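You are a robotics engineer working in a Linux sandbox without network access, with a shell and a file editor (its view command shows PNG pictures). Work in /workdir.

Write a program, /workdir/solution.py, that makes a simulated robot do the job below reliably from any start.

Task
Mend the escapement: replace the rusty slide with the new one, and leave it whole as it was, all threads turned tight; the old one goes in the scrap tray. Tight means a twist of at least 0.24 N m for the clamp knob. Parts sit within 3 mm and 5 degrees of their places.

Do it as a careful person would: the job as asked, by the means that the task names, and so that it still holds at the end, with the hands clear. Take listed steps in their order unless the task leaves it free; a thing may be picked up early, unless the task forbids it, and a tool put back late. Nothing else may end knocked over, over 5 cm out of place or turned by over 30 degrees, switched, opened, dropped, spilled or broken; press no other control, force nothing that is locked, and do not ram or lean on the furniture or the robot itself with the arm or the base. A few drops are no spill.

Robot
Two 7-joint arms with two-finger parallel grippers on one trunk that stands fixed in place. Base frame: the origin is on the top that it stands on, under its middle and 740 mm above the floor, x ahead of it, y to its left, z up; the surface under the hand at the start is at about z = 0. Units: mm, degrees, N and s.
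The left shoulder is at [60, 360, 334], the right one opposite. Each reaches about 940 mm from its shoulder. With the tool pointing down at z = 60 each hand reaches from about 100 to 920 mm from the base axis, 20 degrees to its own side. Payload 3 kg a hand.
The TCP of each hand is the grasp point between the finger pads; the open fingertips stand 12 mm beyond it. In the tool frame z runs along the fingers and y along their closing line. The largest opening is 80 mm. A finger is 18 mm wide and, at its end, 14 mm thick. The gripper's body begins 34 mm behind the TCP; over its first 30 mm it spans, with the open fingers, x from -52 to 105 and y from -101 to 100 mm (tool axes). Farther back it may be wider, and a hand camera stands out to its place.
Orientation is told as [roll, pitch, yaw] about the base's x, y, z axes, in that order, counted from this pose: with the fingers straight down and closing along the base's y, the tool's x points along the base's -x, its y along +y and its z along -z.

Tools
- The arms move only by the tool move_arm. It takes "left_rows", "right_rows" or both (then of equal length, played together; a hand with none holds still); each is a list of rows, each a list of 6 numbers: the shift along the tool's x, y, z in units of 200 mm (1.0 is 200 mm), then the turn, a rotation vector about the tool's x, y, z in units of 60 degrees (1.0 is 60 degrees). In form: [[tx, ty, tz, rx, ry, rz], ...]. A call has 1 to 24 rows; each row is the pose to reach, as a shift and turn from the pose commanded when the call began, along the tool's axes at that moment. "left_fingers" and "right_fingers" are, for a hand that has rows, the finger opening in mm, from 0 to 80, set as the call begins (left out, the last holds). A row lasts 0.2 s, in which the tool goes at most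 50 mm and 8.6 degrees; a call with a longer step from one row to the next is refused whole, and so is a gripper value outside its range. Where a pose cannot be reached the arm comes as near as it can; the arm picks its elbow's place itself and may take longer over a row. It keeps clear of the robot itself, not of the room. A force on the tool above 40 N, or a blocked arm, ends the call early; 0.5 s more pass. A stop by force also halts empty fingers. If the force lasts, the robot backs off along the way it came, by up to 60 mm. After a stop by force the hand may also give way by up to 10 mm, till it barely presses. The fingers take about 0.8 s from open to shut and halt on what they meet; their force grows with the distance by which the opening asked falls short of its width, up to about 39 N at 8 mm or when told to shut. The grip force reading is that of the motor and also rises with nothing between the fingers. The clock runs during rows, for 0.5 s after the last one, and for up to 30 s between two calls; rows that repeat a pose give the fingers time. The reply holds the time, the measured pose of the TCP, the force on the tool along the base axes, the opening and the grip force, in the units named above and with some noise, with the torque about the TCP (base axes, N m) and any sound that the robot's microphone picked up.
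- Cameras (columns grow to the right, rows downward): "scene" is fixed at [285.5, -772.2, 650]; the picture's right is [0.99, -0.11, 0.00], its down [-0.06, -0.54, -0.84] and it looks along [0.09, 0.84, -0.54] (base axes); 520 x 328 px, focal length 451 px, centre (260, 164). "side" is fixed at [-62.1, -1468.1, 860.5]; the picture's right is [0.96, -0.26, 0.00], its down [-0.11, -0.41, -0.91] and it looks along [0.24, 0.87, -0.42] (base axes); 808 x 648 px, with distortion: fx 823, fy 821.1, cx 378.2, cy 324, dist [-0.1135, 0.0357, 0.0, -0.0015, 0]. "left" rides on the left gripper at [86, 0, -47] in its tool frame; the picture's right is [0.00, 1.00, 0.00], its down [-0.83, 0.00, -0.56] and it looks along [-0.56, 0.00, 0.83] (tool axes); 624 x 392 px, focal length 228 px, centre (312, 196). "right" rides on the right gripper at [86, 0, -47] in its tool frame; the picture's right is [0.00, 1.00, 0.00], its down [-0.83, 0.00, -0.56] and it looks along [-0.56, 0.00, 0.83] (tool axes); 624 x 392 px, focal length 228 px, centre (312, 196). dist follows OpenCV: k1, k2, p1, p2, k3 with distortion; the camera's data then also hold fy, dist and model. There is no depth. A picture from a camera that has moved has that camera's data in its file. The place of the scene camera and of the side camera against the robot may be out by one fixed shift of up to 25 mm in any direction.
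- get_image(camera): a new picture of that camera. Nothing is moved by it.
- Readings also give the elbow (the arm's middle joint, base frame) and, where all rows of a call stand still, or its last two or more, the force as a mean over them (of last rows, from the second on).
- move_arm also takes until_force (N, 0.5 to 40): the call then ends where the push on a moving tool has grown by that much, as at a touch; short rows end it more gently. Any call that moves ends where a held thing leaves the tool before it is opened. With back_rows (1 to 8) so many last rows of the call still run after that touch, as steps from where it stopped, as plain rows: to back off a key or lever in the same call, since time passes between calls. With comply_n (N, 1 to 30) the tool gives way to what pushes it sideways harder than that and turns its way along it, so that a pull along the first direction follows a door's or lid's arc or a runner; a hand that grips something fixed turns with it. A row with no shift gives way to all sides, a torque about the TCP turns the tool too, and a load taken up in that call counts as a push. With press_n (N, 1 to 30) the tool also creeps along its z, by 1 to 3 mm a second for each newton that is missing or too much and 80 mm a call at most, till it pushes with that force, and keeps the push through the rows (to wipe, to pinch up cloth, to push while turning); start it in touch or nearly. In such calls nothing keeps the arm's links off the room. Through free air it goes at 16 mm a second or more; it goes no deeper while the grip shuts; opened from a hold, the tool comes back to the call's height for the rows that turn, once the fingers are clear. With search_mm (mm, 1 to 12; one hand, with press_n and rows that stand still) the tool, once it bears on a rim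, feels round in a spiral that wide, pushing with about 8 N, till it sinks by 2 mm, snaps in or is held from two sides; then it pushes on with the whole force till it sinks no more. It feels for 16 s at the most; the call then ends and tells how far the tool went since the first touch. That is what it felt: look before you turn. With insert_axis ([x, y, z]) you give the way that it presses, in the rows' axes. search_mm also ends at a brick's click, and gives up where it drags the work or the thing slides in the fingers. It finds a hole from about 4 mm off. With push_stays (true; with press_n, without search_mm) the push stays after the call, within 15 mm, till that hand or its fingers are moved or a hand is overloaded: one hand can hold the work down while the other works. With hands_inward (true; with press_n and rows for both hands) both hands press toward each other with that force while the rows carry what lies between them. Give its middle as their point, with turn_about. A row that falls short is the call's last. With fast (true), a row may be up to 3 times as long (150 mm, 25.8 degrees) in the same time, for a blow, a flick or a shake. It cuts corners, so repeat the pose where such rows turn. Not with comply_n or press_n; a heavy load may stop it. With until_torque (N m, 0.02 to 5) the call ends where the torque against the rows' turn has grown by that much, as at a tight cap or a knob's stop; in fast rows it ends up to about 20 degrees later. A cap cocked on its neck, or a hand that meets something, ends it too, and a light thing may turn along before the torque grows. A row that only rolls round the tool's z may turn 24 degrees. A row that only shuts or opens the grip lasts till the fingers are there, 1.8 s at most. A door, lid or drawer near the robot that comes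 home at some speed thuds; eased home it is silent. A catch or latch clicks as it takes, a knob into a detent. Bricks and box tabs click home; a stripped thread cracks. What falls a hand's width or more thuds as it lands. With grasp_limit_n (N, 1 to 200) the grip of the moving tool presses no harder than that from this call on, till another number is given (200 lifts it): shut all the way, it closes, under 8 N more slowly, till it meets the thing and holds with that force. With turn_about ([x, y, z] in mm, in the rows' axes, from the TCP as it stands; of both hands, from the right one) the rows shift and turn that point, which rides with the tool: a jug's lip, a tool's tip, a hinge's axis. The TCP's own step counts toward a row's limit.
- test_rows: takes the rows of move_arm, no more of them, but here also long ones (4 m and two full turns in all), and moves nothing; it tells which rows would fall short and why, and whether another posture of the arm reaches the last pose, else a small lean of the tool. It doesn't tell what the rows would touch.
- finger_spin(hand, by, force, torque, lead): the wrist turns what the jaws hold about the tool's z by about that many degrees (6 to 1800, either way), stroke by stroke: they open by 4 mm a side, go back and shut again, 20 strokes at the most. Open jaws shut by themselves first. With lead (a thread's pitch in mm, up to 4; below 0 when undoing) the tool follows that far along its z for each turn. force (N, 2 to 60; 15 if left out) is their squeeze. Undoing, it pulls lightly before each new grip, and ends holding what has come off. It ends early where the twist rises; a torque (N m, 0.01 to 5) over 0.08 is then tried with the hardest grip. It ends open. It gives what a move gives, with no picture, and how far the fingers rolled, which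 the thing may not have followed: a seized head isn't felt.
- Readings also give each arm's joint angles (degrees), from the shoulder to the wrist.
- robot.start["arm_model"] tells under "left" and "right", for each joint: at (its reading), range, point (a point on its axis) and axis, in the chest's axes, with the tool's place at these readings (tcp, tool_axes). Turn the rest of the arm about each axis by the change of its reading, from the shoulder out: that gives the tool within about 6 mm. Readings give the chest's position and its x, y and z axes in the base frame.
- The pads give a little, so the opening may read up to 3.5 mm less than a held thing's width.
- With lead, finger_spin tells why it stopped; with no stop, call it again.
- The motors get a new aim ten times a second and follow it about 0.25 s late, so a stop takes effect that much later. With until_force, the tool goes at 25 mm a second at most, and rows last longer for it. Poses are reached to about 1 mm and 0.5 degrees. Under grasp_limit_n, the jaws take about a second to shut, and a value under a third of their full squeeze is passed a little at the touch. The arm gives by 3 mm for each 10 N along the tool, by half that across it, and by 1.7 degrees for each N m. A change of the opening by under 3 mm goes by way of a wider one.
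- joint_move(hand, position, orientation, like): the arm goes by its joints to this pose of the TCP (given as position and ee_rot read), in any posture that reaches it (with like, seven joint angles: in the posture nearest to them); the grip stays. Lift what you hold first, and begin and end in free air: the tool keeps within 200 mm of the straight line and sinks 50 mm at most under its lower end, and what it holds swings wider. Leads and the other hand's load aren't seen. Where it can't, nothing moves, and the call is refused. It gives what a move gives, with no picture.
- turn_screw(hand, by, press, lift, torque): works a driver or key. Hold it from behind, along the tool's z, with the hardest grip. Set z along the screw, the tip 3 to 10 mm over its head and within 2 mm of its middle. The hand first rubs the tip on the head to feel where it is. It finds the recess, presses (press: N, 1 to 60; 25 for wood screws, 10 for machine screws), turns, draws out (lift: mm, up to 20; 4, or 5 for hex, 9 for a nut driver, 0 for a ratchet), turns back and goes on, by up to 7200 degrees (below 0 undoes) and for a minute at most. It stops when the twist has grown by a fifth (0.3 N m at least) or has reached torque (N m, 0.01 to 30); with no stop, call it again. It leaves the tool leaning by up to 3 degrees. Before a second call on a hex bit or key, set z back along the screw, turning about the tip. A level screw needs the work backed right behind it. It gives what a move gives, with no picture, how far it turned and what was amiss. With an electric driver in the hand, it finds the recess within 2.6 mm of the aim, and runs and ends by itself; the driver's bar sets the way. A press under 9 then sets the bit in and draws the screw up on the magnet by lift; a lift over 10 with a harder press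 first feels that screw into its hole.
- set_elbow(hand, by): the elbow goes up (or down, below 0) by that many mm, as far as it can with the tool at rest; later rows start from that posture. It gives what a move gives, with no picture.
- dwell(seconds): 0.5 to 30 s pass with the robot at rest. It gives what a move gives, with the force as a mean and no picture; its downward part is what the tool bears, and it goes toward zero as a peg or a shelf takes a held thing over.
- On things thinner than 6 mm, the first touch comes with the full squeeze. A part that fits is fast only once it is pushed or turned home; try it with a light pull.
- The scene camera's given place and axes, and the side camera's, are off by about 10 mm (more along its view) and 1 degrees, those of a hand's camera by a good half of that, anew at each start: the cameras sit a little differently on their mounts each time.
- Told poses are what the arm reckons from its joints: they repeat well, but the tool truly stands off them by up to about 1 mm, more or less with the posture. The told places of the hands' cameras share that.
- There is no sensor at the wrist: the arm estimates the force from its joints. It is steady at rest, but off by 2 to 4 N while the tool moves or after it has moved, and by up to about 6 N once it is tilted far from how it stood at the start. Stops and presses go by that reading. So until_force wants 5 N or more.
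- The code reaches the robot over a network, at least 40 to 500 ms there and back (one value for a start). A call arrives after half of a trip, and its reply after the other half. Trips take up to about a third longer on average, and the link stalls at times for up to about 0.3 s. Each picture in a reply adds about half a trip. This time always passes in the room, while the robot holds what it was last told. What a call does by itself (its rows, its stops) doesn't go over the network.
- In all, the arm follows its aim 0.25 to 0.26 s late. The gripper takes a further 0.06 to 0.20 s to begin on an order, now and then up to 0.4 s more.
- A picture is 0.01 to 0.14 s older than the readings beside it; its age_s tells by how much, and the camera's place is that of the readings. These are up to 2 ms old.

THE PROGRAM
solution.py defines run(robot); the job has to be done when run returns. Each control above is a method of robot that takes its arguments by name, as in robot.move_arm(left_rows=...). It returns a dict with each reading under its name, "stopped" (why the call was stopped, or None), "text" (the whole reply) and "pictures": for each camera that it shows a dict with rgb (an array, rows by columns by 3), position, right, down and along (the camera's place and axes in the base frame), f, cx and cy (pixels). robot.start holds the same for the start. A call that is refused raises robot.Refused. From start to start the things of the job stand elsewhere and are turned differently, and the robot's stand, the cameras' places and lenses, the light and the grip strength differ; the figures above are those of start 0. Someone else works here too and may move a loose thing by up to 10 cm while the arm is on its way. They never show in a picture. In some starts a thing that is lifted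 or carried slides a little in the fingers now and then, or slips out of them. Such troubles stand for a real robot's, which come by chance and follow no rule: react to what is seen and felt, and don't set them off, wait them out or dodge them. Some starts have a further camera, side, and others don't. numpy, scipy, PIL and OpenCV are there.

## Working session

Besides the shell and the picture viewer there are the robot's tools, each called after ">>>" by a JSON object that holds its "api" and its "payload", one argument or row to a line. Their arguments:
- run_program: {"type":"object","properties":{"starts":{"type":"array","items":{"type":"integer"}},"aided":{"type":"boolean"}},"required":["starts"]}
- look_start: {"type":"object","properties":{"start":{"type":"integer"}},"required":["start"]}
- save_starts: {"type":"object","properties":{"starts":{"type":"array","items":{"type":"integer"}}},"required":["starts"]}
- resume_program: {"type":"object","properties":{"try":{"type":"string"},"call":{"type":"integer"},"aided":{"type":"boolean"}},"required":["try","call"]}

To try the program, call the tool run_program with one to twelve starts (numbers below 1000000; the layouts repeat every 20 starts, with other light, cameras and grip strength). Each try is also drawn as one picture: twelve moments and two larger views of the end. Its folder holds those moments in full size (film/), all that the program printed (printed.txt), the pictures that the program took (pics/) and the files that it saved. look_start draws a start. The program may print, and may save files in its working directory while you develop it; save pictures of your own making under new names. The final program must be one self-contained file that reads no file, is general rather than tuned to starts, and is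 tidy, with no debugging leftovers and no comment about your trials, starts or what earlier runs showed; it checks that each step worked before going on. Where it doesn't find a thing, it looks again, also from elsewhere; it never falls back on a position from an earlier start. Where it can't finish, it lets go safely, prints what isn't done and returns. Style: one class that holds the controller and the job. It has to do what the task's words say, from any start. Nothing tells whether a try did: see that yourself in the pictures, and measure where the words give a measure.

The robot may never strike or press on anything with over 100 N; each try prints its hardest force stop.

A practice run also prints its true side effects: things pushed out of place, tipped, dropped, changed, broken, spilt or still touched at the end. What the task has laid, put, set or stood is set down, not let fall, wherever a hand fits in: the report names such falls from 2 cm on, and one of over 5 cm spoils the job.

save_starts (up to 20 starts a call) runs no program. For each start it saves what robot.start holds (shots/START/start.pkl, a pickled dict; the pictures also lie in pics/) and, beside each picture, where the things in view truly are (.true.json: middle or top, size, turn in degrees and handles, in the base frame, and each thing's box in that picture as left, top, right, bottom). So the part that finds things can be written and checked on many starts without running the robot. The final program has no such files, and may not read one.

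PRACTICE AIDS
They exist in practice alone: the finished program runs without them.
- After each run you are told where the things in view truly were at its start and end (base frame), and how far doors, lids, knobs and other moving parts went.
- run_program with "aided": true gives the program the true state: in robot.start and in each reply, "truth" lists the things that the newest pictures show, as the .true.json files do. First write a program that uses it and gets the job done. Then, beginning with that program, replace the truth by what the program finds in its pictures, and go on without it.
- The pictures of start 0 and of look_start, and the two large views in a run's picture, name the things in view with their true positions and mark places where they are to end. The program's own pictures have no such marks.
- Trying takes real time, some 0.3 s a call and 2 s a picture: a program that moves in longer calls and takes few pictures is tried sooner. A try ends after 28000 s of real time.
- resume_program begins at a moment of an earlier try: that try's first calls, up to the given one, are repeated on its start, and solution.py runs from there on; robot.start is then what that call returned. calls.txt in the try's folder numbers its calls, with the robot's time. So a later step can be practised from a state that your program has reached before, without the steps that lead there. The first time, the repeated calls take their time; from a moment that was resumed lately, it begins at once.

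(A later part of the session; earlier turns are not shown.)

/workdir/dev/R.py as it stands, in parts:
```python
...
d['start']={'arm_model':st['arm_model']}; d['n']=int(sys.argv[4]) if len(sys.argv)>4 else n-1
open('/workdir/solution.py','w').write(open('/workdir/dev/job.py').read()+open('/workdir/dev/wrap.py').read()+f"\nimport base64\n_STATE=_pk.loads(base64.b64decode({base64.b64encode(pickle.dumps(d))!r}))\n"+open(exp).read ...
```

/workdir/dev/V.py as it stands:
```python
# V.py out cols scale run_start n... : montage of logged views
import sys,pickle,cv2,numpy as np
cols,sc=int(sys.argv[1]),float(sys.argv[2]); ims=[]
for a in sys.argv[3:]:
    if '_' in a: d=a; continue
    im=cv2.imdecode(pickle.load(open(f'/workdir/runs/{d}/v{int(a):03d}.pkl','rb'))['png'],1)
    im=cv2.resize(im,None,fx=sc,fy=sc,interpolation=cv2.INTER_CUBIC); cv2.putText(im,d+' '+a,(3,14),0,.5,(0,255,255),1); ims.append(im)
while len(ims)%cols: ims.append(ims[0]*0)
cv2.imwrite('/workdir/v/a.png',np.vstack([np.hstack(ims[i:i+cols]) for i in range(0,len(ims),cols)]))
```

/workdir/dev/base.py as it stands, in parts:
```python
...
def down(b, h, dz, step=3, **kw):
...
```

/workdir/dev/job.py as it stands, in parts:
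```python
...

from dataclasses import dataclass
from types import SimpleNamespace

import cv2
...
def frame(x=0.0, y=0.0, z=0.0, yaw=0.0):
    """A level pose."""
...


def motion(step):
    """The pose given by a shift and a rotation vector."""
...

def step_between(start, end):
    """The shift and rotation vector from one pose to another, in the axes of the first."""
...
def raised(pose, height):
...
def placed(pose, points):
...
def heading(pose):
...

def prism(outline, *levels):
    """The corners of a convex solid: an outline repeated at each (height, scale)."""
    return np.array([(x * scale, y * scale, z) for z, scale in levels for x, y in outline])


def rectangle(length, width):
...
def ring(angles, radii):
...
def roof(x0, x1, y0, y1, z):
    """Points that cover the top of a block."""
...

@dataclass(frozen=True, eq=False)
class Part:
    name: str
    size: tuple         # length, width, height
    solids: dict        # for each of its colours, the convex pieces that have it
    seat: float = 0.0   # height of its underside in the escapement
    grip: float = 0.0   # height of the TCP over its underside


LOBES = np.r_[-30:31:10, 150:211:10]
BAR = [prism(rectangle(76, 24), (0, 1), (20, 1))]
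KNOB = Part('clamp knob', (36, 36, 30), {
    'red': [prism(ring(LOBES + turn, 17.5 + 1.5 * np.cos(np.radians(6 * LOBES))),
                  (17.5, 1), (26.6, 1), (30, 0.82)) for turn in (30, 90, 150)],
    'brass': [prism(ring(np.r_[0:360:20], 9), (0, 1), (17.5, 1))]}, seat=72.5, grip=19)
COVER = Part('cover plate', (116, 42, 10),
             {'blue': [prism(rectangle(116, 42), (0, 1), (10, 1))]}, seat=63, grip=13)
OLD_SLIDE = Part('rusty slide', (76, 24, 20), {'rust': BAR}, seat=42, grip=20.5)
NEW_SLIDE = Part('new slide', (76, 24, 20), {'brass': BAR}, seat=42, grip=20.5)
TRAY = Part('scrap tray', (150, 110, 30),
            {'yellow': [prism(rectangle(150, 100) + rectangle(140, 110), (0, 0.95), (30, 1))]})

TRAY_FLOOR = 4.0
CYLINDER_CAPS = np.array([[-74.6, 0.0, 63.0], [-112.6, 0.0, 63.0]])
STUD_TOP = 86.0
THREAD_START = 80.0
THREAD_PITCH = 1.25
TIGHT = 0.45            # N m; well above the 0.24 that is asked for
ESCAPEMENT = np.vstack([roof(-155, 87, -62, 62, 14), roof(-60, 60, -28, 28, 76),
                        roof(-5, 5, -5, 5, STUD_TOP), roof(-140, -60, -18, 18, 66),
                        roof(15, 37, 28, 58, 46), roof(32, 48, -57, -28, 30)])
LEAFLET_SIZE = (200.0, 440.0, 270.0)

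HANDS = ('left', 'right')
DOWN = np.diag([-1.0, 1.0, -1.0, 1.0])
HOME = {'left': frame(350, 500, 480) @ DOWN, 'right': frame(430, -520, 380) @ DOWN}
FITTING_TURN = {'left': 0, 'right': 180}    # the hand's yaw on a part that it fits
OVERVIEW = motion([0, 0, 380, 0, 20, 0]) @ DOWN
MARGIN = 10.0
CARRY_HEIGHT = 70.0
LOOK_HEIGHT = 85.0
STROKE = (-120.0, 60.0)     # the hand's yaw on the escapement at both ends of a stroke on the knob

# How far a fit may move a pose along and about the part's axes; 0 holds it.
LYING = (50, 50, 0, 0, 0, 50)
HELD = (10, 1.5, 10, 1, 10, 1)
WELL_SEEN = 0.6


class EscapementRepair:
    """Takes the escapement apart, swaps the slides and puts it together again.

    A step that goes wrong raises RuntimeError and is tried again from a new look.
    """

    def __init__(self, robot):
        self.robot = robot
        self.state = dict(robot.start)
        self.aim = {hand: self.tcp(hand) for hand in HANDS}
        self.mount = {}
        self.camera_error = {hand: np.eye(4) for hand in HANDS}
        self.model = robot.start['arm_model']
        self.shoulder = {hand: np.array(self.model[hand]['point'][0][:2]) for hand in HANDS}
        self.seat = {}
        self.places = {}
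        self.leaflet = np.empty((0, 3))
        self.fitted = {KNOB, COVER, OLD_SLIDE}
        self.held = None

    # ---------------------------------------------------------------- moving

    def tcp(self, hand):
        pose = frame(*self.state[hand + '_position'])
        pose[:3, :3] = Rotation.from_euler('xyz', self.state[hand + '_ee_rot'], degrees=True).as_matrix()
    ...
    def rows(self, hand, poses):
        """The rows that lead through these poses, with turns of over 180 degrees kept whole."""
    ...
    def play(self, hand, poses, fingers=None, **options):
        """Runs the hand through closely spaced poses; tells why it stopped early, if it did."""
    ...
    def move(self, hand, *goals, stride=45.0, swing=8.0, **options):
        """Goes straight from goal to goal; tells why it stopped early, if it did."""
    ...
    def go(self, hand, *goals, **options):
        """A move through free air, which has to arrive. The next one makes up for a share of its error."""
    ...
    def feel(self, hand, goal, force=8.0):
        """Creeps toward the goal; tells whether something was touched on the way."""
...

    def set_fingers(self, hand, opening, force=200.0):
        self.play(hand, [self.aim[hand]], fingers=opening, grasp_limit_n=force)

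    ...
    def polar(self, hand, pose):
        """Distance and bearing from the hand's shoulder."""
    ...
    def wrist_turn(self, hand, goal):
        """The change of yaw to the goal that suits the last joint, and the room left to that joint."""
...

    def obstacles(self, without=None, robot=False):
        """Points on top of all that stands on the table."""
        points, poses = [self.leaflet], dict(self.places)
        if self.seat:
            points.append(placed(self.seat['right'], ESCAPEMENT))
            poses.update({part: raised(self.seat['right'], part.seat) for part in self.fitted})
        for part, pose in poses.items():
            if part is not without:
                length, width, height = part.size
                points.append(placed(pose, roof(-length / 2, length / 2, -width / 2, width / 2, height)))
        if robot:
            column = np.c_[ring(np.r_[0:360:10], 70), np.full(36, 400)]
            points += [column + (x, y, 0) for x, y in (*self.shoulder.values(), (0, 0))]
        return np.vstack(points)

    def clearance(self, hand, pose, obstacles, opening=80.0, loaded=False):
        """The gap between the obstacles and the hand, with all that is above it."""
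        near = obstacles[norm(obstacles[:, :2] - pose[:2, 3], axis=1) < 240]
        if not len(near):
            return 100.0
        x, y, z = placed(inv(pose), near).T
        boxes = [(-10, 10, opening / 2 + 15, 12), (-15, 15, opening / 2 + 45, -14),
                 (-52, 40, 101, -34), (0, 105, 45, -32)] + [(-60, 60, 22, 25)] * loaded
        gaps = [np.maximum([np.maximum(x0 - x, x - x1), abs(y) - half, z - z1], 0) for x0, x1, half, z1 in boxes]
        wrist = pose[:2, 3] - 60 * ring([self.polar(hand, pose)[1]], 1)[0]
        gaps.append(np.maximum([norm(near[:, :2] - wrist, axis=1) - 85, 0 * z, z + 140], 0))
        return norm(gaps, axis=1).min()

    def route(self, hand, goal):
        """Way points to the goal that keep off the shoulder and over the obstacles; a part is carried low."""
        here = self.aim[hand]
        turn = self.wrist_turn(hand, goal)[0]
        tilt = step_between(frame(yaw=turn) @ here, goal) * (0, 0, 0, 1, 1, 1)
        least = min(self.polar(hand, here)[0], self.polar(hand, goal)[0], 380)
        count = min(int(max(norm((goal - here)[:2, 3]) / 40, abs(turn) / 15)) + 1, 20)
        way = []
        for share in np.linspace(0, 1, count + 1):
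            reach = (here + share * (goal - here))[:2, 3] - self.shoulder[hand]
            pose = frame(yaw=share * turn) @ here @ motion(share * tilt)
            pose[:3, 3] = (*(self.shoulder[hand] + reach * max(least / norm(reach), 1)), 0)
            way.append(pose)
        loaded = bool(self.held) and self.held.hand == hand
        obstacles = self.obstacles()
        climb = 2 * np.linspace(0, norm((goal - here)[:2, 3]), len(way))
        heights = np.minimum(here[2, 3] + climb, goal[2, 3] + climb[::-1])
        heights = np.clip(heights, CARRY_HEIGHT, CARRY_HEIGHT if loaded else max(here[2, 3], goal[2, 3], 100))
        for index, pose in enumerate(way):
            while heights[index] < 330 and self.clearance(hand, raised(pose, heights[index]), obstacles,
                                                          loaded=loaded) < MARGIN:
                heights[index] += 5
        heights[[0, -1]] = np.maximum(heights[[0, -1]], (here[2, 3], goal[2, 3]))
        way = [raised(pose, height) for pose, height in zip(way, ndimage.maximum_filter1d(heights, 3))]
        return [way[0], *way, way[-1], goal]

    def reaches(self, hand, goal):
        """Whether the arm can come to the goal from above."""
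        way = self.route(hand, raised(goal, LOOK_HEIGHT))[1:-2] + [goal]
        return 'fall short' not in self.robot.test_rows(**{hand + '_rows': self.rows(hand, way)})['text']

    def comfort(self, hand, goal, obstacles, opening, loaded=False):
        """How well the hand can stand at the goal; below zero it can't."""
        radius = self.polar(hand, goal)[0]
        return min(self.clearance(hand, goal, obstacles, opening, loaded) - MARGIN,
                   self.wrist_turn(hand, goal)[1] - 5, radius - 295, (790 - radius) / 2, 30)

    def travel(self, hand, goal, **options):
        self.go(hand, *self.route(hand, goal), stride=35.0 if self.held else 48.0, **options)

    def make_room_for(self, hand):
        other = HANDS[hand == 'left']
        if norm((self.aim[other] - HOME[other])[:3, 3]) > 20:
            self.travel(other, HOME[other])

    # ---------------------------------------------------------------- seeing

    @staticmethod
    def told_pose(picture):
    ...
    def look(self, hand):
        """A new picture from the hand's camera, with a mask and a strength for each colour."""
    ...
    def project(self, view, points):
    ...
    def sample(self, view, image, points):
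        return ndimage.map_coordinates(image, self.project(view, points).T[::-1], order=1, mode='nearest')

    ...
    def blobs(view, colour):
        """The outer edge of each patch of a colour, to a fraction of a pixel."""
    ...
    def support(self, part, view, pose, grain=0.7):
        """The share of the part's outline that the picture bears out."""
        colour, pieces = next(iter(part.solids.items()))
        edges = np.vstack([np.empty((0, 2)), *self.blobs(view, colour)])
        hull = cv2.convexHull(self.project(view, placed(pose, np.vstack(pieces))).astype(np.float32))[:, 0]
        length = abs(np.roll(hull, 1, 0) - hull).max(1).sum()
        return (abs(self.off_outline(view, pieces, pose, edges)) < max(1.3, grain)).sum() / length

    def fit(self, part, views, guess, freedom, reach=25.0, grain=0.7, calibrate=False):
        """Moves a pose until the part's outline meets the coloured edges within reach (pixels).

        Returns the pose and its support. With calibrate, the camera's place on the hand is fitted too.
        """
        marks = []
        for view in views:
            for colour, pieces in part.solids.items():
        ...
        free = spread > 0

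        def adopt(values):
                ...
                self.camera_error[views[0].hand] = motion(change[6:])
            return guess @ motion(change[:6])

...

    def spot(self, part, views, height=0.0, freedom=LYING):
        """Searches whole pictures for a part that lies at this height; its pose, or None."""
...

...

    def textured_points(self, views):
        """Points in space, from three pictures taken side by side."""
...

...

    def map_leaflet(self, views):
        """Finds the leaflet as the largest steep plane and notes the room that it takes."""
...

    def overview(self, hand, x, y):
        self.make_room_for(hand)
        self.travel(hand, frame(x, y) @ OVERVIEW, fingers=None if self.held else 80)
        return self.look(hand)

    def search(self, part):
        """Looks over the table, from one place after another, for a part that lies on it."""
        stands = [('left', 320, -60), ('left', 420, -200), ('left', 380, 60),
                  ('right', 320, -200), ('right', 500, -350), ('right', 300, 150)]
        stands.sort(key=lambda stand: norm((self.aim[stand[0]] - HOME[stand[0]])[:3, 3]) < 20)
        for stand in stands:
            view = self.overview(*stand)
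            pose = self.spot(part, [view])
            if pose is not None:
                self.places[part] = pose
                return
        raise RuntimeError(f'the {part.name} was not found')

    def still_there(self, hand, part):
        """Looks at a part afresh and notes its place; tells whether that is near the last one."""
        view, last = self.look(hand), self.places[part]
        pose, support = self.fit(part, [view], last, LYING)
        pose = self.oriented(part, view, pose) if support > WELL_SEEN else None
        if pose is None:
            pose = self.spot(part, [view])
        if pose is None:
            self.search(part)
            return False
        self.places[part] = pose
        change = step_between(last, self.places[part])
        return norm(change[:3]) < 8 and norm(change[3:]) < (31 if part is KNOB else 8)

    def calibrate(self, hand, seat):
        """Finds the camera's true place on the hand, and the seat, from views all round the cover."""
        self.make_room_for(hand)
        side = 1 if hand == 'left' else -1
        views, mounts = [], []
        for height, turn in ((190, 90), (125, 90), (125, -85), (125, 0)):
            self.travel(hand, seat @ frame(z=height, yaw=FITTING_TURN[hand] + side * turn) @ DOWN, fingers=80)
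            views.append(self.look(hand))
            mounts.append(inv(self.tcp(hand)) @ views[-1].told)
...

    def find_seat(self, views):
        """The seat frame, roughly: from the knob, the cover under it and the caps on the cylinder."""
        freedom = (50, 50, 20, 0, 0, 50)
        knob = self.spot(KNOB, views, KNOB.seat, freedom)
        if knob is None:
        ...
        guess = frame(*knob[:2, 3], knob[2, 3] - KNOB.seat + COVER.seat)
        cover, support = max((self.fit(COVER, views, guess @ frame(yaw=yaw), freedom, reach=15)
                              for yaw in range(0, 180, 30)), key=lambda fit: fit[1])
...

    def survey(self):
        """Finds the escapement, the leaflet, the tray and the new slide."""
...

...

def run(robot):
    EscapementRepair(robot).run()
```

View /workdir/runs/017_start6/film.png

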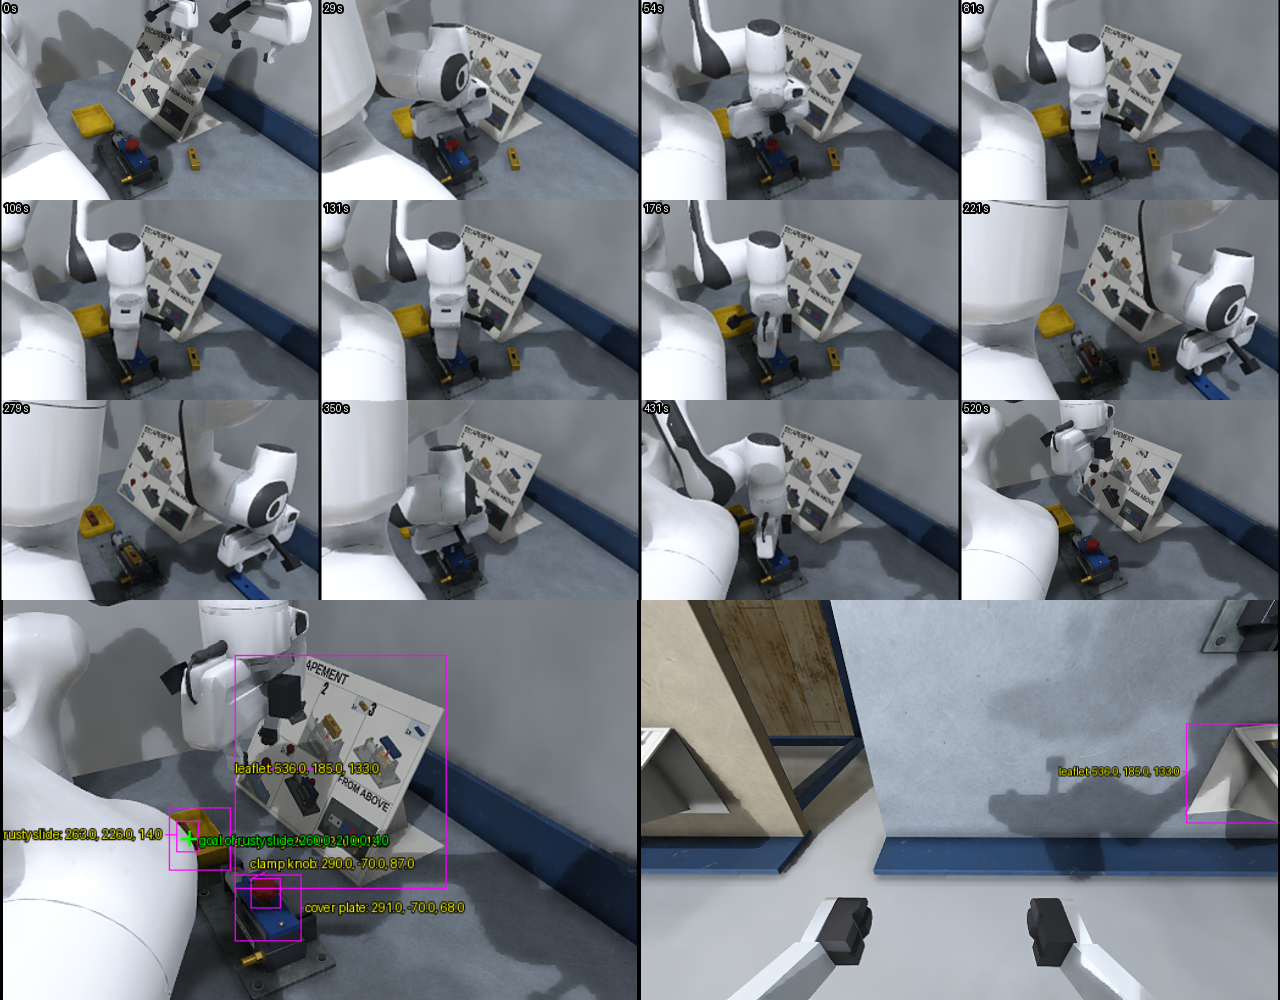

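```bash
cd /workdir && for s in 1 2 3 4 6; do grep -A3 "still_there .* new slide" runs/017_start$s/log.txt | grep -o "view[0-9]*" | tr '\n' ' '; echo " <- $s"; grep -A3 "is_seated .* new slide" runs/017_start$s/log.txt | head -3 | cut -c1-100; done; ls runs/017_start1/*.pkl | tr '\n' ' ' | sed 's#runs/017_start1/##g'
```

```text
view162 view164  <- 1
  318     > is_seated left new slide 
  318         truth [('new s', [290.0, -120.0, 52.0], -90.0, 0), ('cover', [590.0, -195.0, 5.0], -90
  318     < is_seated True
view159 view161  <- 2
  288     > is_seated left new slide 
  288         truth [('new s', [340.0, -69.0, 52.0], -90.0, 0), ('cover', [591.0, -70.0, 5.0], -90.0
  288     < is_seated True
view157 view159 view174 view176  <- 3
  289     > is_seated left new slide 
  289         truth [('new s', [340.0, -20.0, 52.0], -90.0, 0), ('cover', [391.0, -220.0, 5.0], -90.
  289     < is_seated True
view161 view163 view163 view166 view168  <- 4
  288     > is_seated left new slide 
  288         truth [('new s', [240.0, -20.0, 52.0], -90.0, 0), ('cover', [366.0, -144.0, 5.0], -89.
  288     < is_seated True
view156 view158  <- 6
  268     > is_seated right new slide 
  268         truth [('new s', [290.0, -70.0, 52.0], -90.0, 0), ('cover', [515.0, -270.0, 5.0], -90.
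  268     < is_seated True
v003.pkl v005.pkl v007.pkl v009.pkl v011.pkl v014.pkl v016.pkl v021.pkl v023.pkl v026.pkl v028.pkl v030.pkl v033.pkl v039.pkl v045.pkl v051.pkl v057.pkl v063.pkl v069.pkl v075.pkl v083.pkl v091.pkl v099.pkl v107.pkl v115.pkl v123.pkl v134.pkl v139.pkl v151.pkl v152.pkl v162.pkl v164.pkl v170.pkl v176.pkl v182.pkl v184.pkl v190.pkl v196.pkl v202.pkl v204.pkl v210.pkl v217.pkl v223.pkl v229.pkl v235.pkl v241.pkl v247.pkl v253.pkl v259.pkl v265.pkl v271.pkl v277.pkl v283.pkl v289.pkl v295.pkl v301.pkl v307.pkl v313.pkl v319.pkl v320.pkl 
```

```bash
cd /workdir/dev && python3 V.py 2 1.25 017_start1 162 164 170 176 196 139
```

```text
(no output)
```

View /workdir/v/a.png

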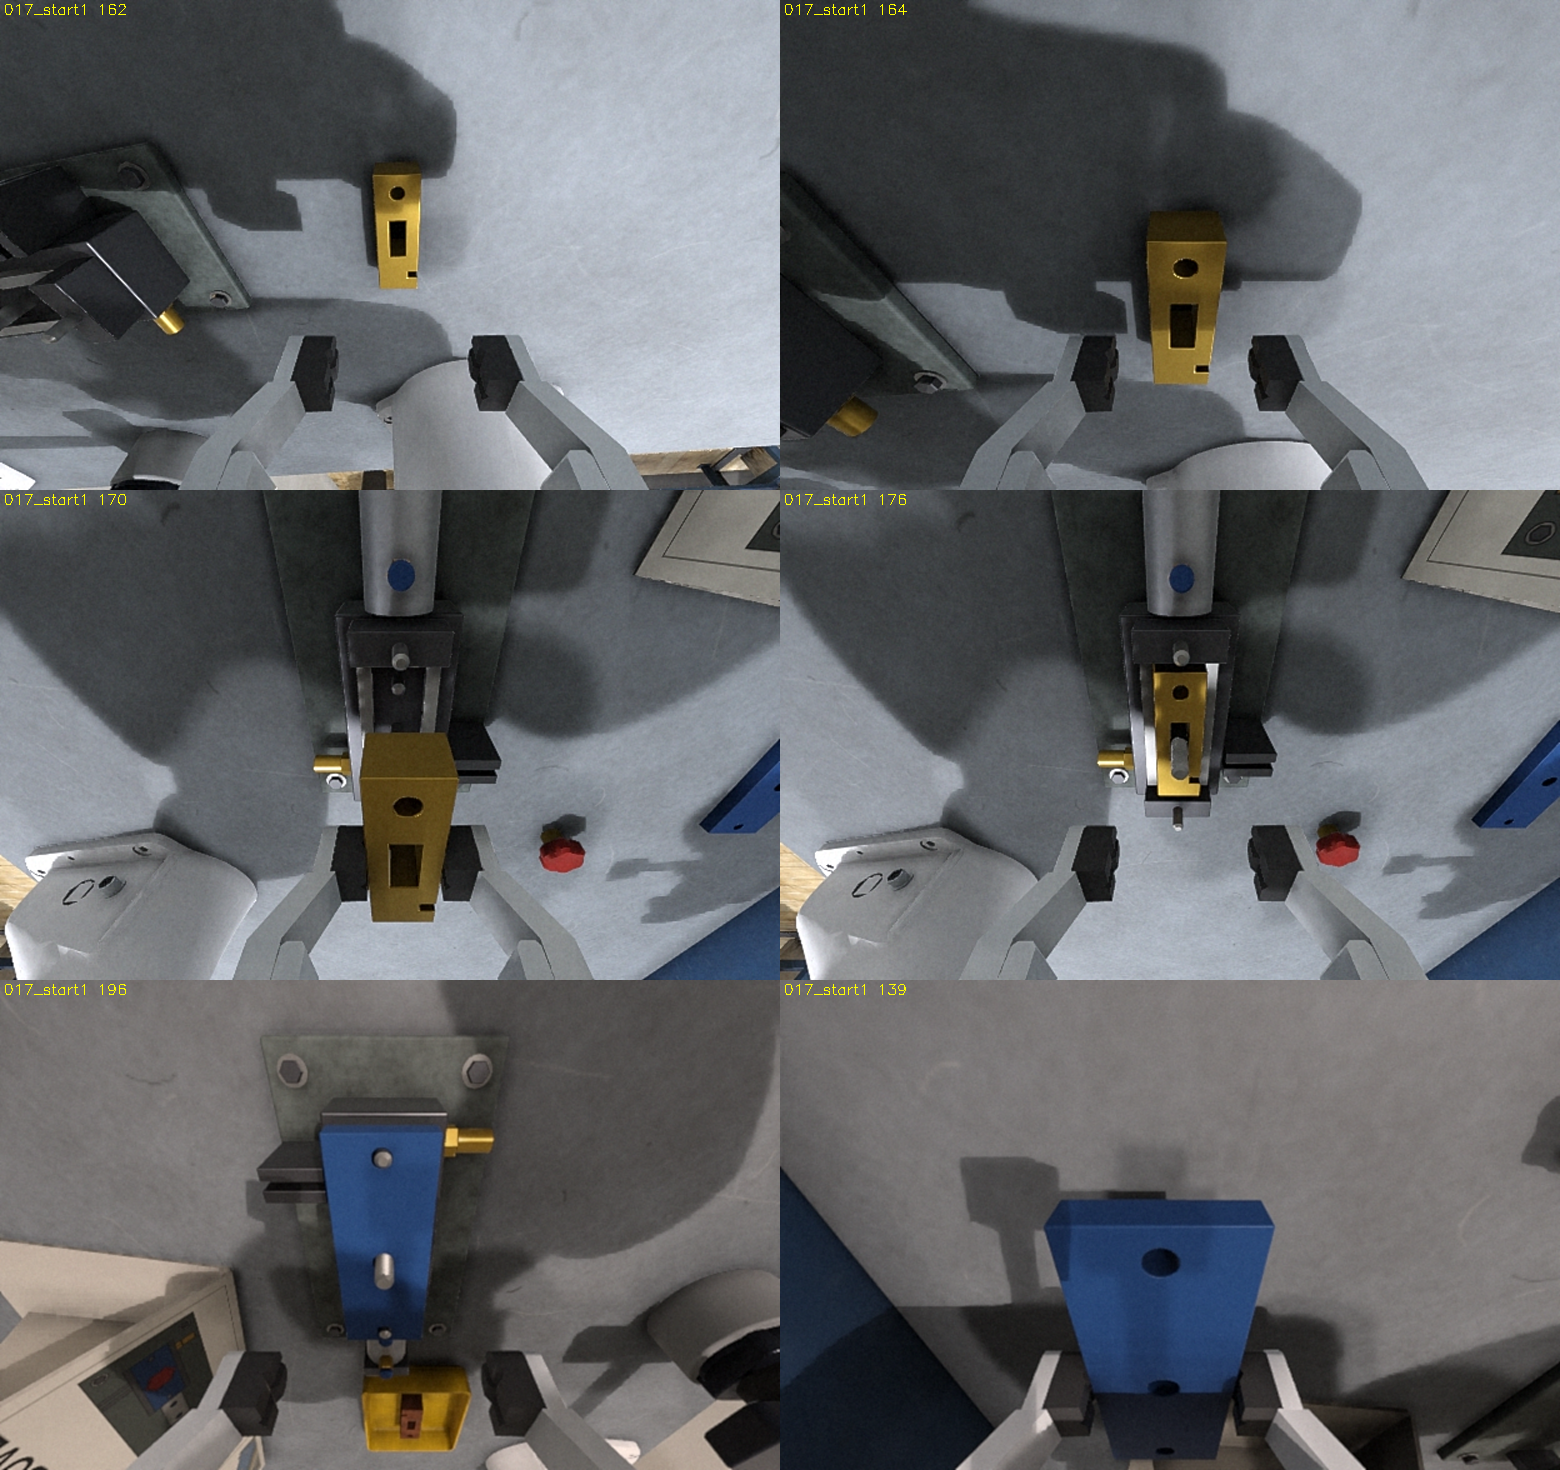

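```bash
cd /workdir && for f in runs/01[3-7]_start*/log.txt; do echo "$f: $(grep -E '< hold|left the tool; the commanded pose is now the measured one [^)]*$' $f | sed -E 's/ +/ /g; s/< hold//; s/#.*STOP.*/DROP/' | tr '\n' ';' | cut -c1-420)"; done
```

```text
runs/013_start0/log.txt:  206  <2.4 -0.6 -23.9|0.1 -5.6 5.5>; 227  <-0.2 -0.3 -13.9|0.0 -0.4 0.3>; 262  <1.5 0.1 -21.6|-0.0 0.4 -179.9>; 300  <-1.6 -0.4 -21.1|-1.1 -0.1 -89.9>;
runs/013_start1/log.txt:  222  <1.4 -0.1 -31.1|-0.1 -0.3 -0.5>;
runs/013_start2/log.txt: 
runs/013_start9/log.txt:  229  <3.4 -0.2 -30.3|-0.4 -10.2 1.7>; 253  <-0.1 -0.1 -20.1|0.0 -0.6 0.3>; 255 DROP;
runs/015_start0/log.txt:  196  <2.5 -0.3 -20.5|0.1 -2.2 -0.8>; 228 DROP;
runs/015_start1/log.txt:  212  <2.2 -0.4 -19.3|-0.1 -2.3 -0.1>;
runs/015_start2/log.txt:  186  <1.9 0.4 -19.1|-0.1 -1.4 0.8>;
runs/015_start9/log.txt:  220  <1.9 0.1 -20.4|-0.1 -2.8 -0.4>; 257  <0.5 0.2 -12.0|-0.0 0.3 179.9>; 281  <1.7 0.5 -21.1|-0.0 0.2 -180.0>; 328  <-1.1 0.2 -19.8|0.1 -0.3 0.4>; 338  <-0.9 0.2 -20.0|0.2 -0.5 0.6>; 347  <-0.9 0.2 -23.0|0.2 -0.6 0.5>; 356  <-0.9 0.2 -23.0|0.2 -0.5 0.6>;
runs/016_start9/log.txt:  0  <-0.8 0.0 -19.6|0.2 -0.3 0.5>; 338  <-0.6 -0.0 -19.8|0.0 -0.6 0.8>; 349  <-1.0 0.1 -19.7|0.3 -0.7 0.5>; 360  <-1.1 0.1 -19.7|0.4 -0.8 0.5>; 370  <-1.1 0.1 -19.7|0.5 -0.8 0.5>; 378  <-1.2 0.2 -19.7|0.6 -0.8 0.5>; 387  <-0.8 0.2 -19.8|0.6 -0.9 0.7>; 394  <-1.0 0.2 -19.7|0.5 -0.8 0.9>; 404  <-1.1 0.2 -19.7|0.6 -0.7 0.6>; 415  <-1.1 0.2 -19.7|0.6 -0.7 0.6>; 425  <-1.1 0.1 -19.8|0.5 -0.7 0.7>; 439  <-1.2 0.2 -19.6|0.6
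runs/017_start1/log.txt:  210  <2.4 0.1 -20.2|-0.0 -2.3 -0.8>; 245  <0.0 -0.1 -12.0|-0.4 0.9 180.0>; 268  <0.5 -0.2 -20.0|0.1 -0.1 179.8>; 308  <0.8 0.0 -20.2|0.1 -0.5 0.1>; 346  <-0.4 -0.1 -11.3|0.1 0.5 179.9>; 388  <2.7 0.3 -19.6|-0.1 -2.2 0.4>;
runs/017_start2/log.txt:  186  <1.8 0.1 -19.1|-0.3 -1.1 0.1>; 218  <0.6 -0.1 -12.9|-0.1 0.7 180.0>; 239  <0.5 0.0 -20.3|-0.1 -0.4 -179.9>; 272  <-0.3 0.2 -19.7|0.3 -0.5 -0.1>; 311  <0.0 -0.1 -11.7|-0.0 0.3 179.8>; 358  <1.7 0.2 -18.5|0.0 -1.6 0.1>;
runs/017_start3/log.txt:  178  <0.1 -0.5 -19.2|0.1 -1.3 0.1>; 206  <-0.0 -0.1 -12.2|-0.1 0.4 -179.9>; 226  <0.5 -0.1 -19.8|-0.2 0.3 179.9>; 257  <0.2 -0.6 -20.3|-0.3 0.4 -179.9>; 280  <-0.7 -0.5 -20.7|0.2 -0.8 -0.2>; 310  <-0.1 -0.2 -12.6|-0.1 -0.0 179.6>; 340  <2.3 -0.5 -19.2|0.4 -3.8 -1.2>;
runs/017_start4/log.txt:  186  <2.2 -0.2 -19.8|-0.2 -1.4 -1.2>; 218  <-0.4 0.5 -12.1|-0.0 0.1 179.5>; 239  <1.9 0.7 -20.5|0.4 1.0 -179.9>; 279  <1.1 -0.0 -20.5|0.1 -0.3 -0.1>; 310 DROP; 337  <-0.9 0.6 -12.8|-0.2 0.5 -0.3>; 371  <2.5 0.1 -19.2|-0.2 -3.9 0.2>;
runs/017_start5/log.txt:  202  <0.2 -0.3 -18.9|-0.1 -0.5 -0.3>; 234  <0.0 0.2 -12.1|0.1 0.7 179.9>; 256  <1.6 0.2 -20.0|0.0 0.1 -179.8>;
runs/017_start6/log.txt:  183  <0.2 0.1 -19.0|-0.4 -1.4 1.8>; 215  <0.7 -0.2 -12.2|-0.0 0.9 -179.7>; 236  <0.6 -0.4 -19.2|0.1 0.3 179.9>; 256  <-0.9 -0.3 -20.2|-0.0 -0.4 -180.0>; 290 DROP; 315 DROP; 344  <-1.0 -0.3 -11.9|0.0 0.9 -179.8>; 383  <-0.6 0.2 -18.4|0.2 -0.9 1.1>;
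runs/017_start7/log.txt:  206  <0.8 -0.0 -18.7|-0.3 -0.2 -0.5>; 241  <0.5 -0.6 -13.3|0.4 0.0 179.7>; 265  <1.2 -0.5 -19.4|0.0 -0.2 179.7>;
runs/017_start8/log.txt:  181 DROP;
```

```bash
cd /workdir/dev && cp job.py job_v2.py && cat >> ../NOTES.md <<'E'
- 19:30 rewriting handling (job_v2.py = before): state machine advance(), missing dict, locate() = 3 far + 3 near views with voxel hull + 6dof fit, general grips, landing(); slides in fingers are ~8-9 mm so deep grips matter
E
python3 - <<'E'
import re
s=open('job.py').read()
def between(a,b):
    i=s.index(a); j=s.index(b,i); return i,j
def rep(a,b,new):
    global s
    i,j=between(a,b); s=s[:i]+new+s[j:]
def sub(a,new):
    global s
    assert s.count(a)==1,(a,s.count(a)); s=s.replace(a,new)

sub('''def prism(outline''','''def tilt(pose):
    return np.degrees(np.arccos(np.clip(pose[2, 2], -1, 1)))


def levelled(pose, z=0.0):
    return frame(*pose[:2, 3], z, np.degrees(np.arctan2(pose[1, 0], pose[0, 0])))


def stands(pose):
    """Whether a part is upright on the table."""
    return tilt(pose) < 12 and abs(pose[2, 3]) < 5


def prism(outline''')
rep('@dataclass','HANDS = ','''@dataclass(frozen=True, eq=False)
class Part:
    name: str
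    size: tuple         # length, width, height
    solids: dict        # for each of its colours, the convex pieces that have it
    middle: float       # height of the middle of the piece that is gripped
    grip: float = 0.0   # height of the TCP over its underside
    seat: float = 0.0   # height of its underside in the escapement

    @property
    def colour(self):
        return next(iter(self.solids))

    @property
    def corners(self):
        return np.vstack([piece for pieces in self.solids.values() for piece in pieces])

    def turned(self, turn):
        """The change of its pose by a rotation vector about its middle."""
        return frame(z=self.middle) @ motion((0, 0, 0, *turn)) @ frame(z=-self.middle)


LOBES = np.r_[-30:31:10, 150:211:10]
BAR = [prism(rectangle(76, 24), (0, 1), (20, 1))]
KNOB = Part('clamp knob', (36, 36, 30), {
    'red': [prism(ring(LOBES + turn, 17.5 + 1.5 * np.cos(np.radians(6 * LOBES))),
                  (17.5, 1), (26.6, 1), (30, 0.82)) for turn in (30, 90, 150)],
    'brass': [prism(ring(np.r_[0:360:20], 9), (0, 1), (17.5, 1))]}, middle=23, grip=19, seat=72.5)
COVER = Part('cover plate', (116, 42, 10), {'blue': [prism(rectangle(116, 42), (0, 1), (10, 1))]},
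             middle=5, grip=13.5, seat=63)
OLD_SLIDE = Part('rusty slide', (76, 24, 20), {'rust': BAR}, middle=10, grip=19.5, seat=42)
NEW_SLIDE = Part('new slide', (76, 24, 20), {'brass': BAR}, middle=10, grip=19.5, seat=42)
TRAY = Part('scrap tray', (150, 110, 30),
            {'yellow': [prism(rectangle(150, 100) + rectangle(140, 110), (0, 0.95), (30, 1))]}, middle=15)

TRAY_FLOOR = 4.0
TRAY_RIM = np.vstack([roof(-75, 75, y, y + 5, 30) for y in (-55, 50)]
                     + [roof(x, x + 5, -55, 55, 30) for x in (-75, 70)])
CYLINDER_CAPS = np.array([[-74.6, 0.0, 63.0], [-112.6, 0.0, 63.0]])
STUD_TOP = 86.0
THREAD_START = 80.0
THREAD_PITCH = 1.25
TIGHT = 0.45            # N m; well above the 0.24 that is asked for
ESCAPEMENT = np.vstack([
    roof(-152, 85, -60, 60, 8), *(roof(x - 7, x + 7, y - 7, y + 7, 14) for x in (-138, 71) for y in (-47, 47)),
    roof(-60, 60, -28, 28, 42), roof(-41, 41, -19, 19, 46), roof(-4, 4, -4, 4, STUD_TOP),
    *(roof(x - 8, x + 8, -20, 20, 63) for x in (-50, 50)), *(roof(x - 3, x + 3, -3, 3, 76) for x in (-49, 49)),
    roof(-135, -58, -16, 16, 65), roof(17, 35, 27, 56, 45), roof(32, 48, -57, -28, 30)])
LEAFLET_SIZE = (200.0, 440.0, 270.0)

''')
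rep('HANDS = ','class EscapementRepair','''HANDS = ('left', 'right')
DOWN = np.diag([-1.0, 1.0, -1.0, 1.0])
GAZE = motion([0, 0, 0, 0, 20, 0]) @ DOWN   # leans the hand so that its camera looks down more steeply
HOME = {'left': frame(350, 500, 480) @ DOWN, 'right': frame(430, -520, 380) @ DOWN}
LOOKOUTS = [('right', 320, -70), ('right', 260, -70), ('right', 420, -70), ('right', 500, -330),
            ('left', 340, 100), ('left', 420, -120)]
FITTING_TURN = {'left': 0, 'right': 180}    # the hand's yaw on a part that it fits
HAND_BODY = [(-52, 40, 101, -34), (0, 105, 45, -32)]    # in tool axes: from x, to x, half width, z of the underside
LEAN = (-21.0, 42.0)        # how far the hand can lean about its closing line with the fingers at the table
STROKE = (-120.0, 60.0)     # the hand's yaw on the escapement at both ends of a stroke on the knob
MARGIN = 10.0
CARRY_HEIGHT = 70.0
LOOK_HEIGHT = 85.0

# How far a fit may move a pose along and about three axes; 0 holds it.
LYING = (50, 50, 0, 0, 0, 50)
LEVEL = (50, 50, 20, 0, 0, 50)
FREE = (50, 50, 50, 50, 50, 50)
HELD = (10, 1.5, 10, 1, 10, 1)
WELL_SEEN = 0.6


''')
sub('''    A step that goes wrong raises RuntimeError and is tried again from a new look.
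''','''    A step that goes wrong raises RuntimeError. The hands are then got clear, what is missing is
    looked for, and the job goes on from the state that it is in.
''')
sub('''        self.places = {}
        self.leaflet = np.empty((0, 3))
        self.fitted = {KNOB, COVER, OLD_SLIDE}
        self.held = None
''','''        self.leaflet = np.empty((0, 3))
        self.fitted = {KNOB, COVER, OLD_SLIDE}
        self.places = {}    # the poses of loose things
        self.missing = {}   # the last known poses of things that have to be looked for
        self.held = None
        self.scrapped = False
        self.tight = False
''')
sub('''    def set_fingers(''','''    def descend(self, hand, goal):
        """Creeps down to the goal, which has to be reached."""
        if self.feel(hand, goal, force=10) and self.tcp(hand)[2, 3] > goal[2, 3] + 2.5:
            raise RuntimeError(f'the {hand} hand was stopped on its way down')

    def rise(self, hand, height):
        if height > self.aim[hand][2, 3]:
            self.go(hand, raised(self.aim[hand], height - self.aim[hand][2, 3]), stride=20.0)

    def set_fingers(''')
rep('    def obstacles(','    def route(','''    def obstacles(self, without=None, robot=False):
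        """Points on top of all that stands on the table."""
        points, poses = [self.leaflet], dict(self.places)
        if self.seat:
            points.append(placed(self.seat['right'], ESCAPEMENT))
            poses.update({part: raised(self.seat['right'], part.seat) for part in self.fitted})
        poses.pop(without, None)
        for part, pose in poses.items():
            x, y, top = np.multiply(part.size, (0.5, 0.5, 1))
            points += [placed(pose, TRAY_RIM if part is TRAY else roof(-x, x, -y, y, z)) for z in (0, top)]
        if robot:
            column = np.c_[ring(np.r_[0:360:10], 70), np.full(36, 400)]
            points += [column + (x, y, 0) for x, y in (*self.shoulder.values(), (0, 0))]
        return np.vstack(points)

    def clearance(self, hand, pose, obstacles, opening=80.0, loaded=False):
        """The gap between the obstacles and the hand, with all that is above it."""
        near = obstacles[norm(obstacles[:, :2] - pose[:2, 3], axis=1) < 240]
        if not len(near):
            return 100.0
        if tilt(pose) < 165:
            near = np.vstack([near - (0, 0, depth) for depth in (0, 18, 36)])
        boxes = [(-9, 9, opening / 2 + 14, 12), (-13, 13, opening / 2 + 25, -8), (-15, 15, opening / 2 + 45, -20)]
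        if loaded:
            load = placed(self.held.pose, self.held.part.corners)
            boxes.append((load[:, 0].min(), load[:, 0].max(), abs(load[:, 1]).max(), load[:, 2].max() + 8))
        x, y, z = placed(inv(pose), near).T
        gaps = [np.maximum([np.maximum(x0 - x, x - x1), abs(y) - half, z - z1], 0)
                for x0, x1, half, z1 in boxes + HAND_BODY]
        wrist = placed(pose, (0, 0, -140))[:2] - 60 * ring([self.polar(hand, pose)[1]], 1)[0]
        gaps.append(np.maximum([norm(near[:, :2] - wrist, axis=1) - 85, 0 * z, z + 140], 0))
        return norm(gaps, axis=1).min()

    def free_height(self, hand, pose, obstacles):
        """The least height, from that of the pose up, at which the hand and its load are clear."""
        loaded = bool(self.held) and self.held.hand == hand
        while pose[2, 3] < 330 and self.clearance(hand, pose, obstacles, loaded=loaded) < MARGIN:
            pose = raised(pose, 5)
        return pose[2, 3]

''')
sub('''        tilt = step_between(frame(yaw=turn) @ here, goal) * (0, 0, 0, 1, 1, 1)''','''        lean = step_between(frame(yaw=turn) @ here, goal) * (0, 0, 0, 1, 1, 1)''')
sub('motion(share * tilt)','motion(share * lean)')
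sub('''        loaded = bool(self.held) and self.held.hand == hand
        obstacles = self.obstacles()
        climb''','''        obstacles = self.obstacles()
        climb''')
rep('''        heights = np.clip(heights, CARRY''','''        heights[[0, -1]]''','''        heights = np.clip(heights, CARRY_HEIGHT, CARRY_HEIGHT if self.held else max(here[2, 3], goal[2, 3], 100))
        heights = np.array([self.free_height(hand, raised(pose, z), obstacles) for pose, z in zip(way, heights)])
''')
rep('    def reaches(','    def travel(','''    def comfort(self, hand, goal, obstacles, opening, loaded=False):
        """How well the hand can stand at the goal; below zero it can't."""
        radius = self.polar(hand, goal)[0]
        ease = min(self.wrist_turn(hand, goal)[1] - 5, radius - 295, (820 - radius) / 3, 30)
        return ease if ease < 0 else min(ease, self.clearance(hand, goal, obstacles, opening, loaded) - 3)

    def best_in_reach(self, options):
        """Of options with a merit, a hand and a goal, the best one that the hand can come to from above."""
        for option in sorted(options, key=lambda option: -option.merit)[:40]:
            hand = option.hand
            self.make_room_for(hand)
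            way = self.route(hand, raised(option.goal, option.above))[1:-2] + [option.goal]
            if 'fall short' not in self.robot.test_rows(**{hand + '_rows': self.rows(hand, way)})['text']:
                return option
        return None

''')
sub('''    def make_room_for(self, hand):
        other = HANDS[hand == 'left']
        if norm((self.aim[other] - HOME[other])[:3, 3]) > 20:
''','''    def at_home(self, hand):
        return norm((self.aim[hand] - HOME[hand])[:3, 3]) < 20

    def make_room_for(self, hand):
        other = HANDS[hand == 'left']
        if not self.at_home(other):
''')
sub('''        return ndimage.map_coordinates(image, self.project(view, points).T[::-1], order=1, mode='nearest')''',
'''        return ndimage.map_coordinates(np.float32(image), self.project(view, points).T[::-1], order=1)''')
sub('''        colour, pieces = next(iter(part.solids.items()))
        edges = np.vstack([np.empty((0, 2)), *self.blobs(view, colour)])
        hull''','''        pieces = part.solids[part.colour]
        edges = np.vstack([np.empty((0, 2)), *self.blobs(view, part.colour)])
        hull''')
sub('''reach=25.0, grain=0.7, calibrate=False):
        """Moves a pose until the part's outline meets the coloured edges within reach (pixels).

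        Returns the pose and its support. With calibrate, the camera's place on the hand is fitted too.
        """
''','''reach=25.0, grain=0.7, axes=np.eye(3), calibrate=False):
        """Moves a pose until the part's outline meets the coloured edges within reach (pixels).

        Returns the pose and its support. With calibrate, the camera's place on the hand is fitted too.
        """
        pivot = frame(*placed(guess, (0, 0, part.middle)))
        pivot[:3, :3] = axes
        from_pivot = inv(pivot) @ guess
''')
sub('return guess @ motion(change[:6])','return pivot @ motion(change[:6]) @ from_pivot')
rep('    def spot(','    def textured_points(','''    def patches(self, part, views, top):
        """The middles and headings of bodies of the part's colour and about its size that all views show."""
        grid = np.mgrid[60:680:6.0, -560:560:6.0, 3:top:6.0]
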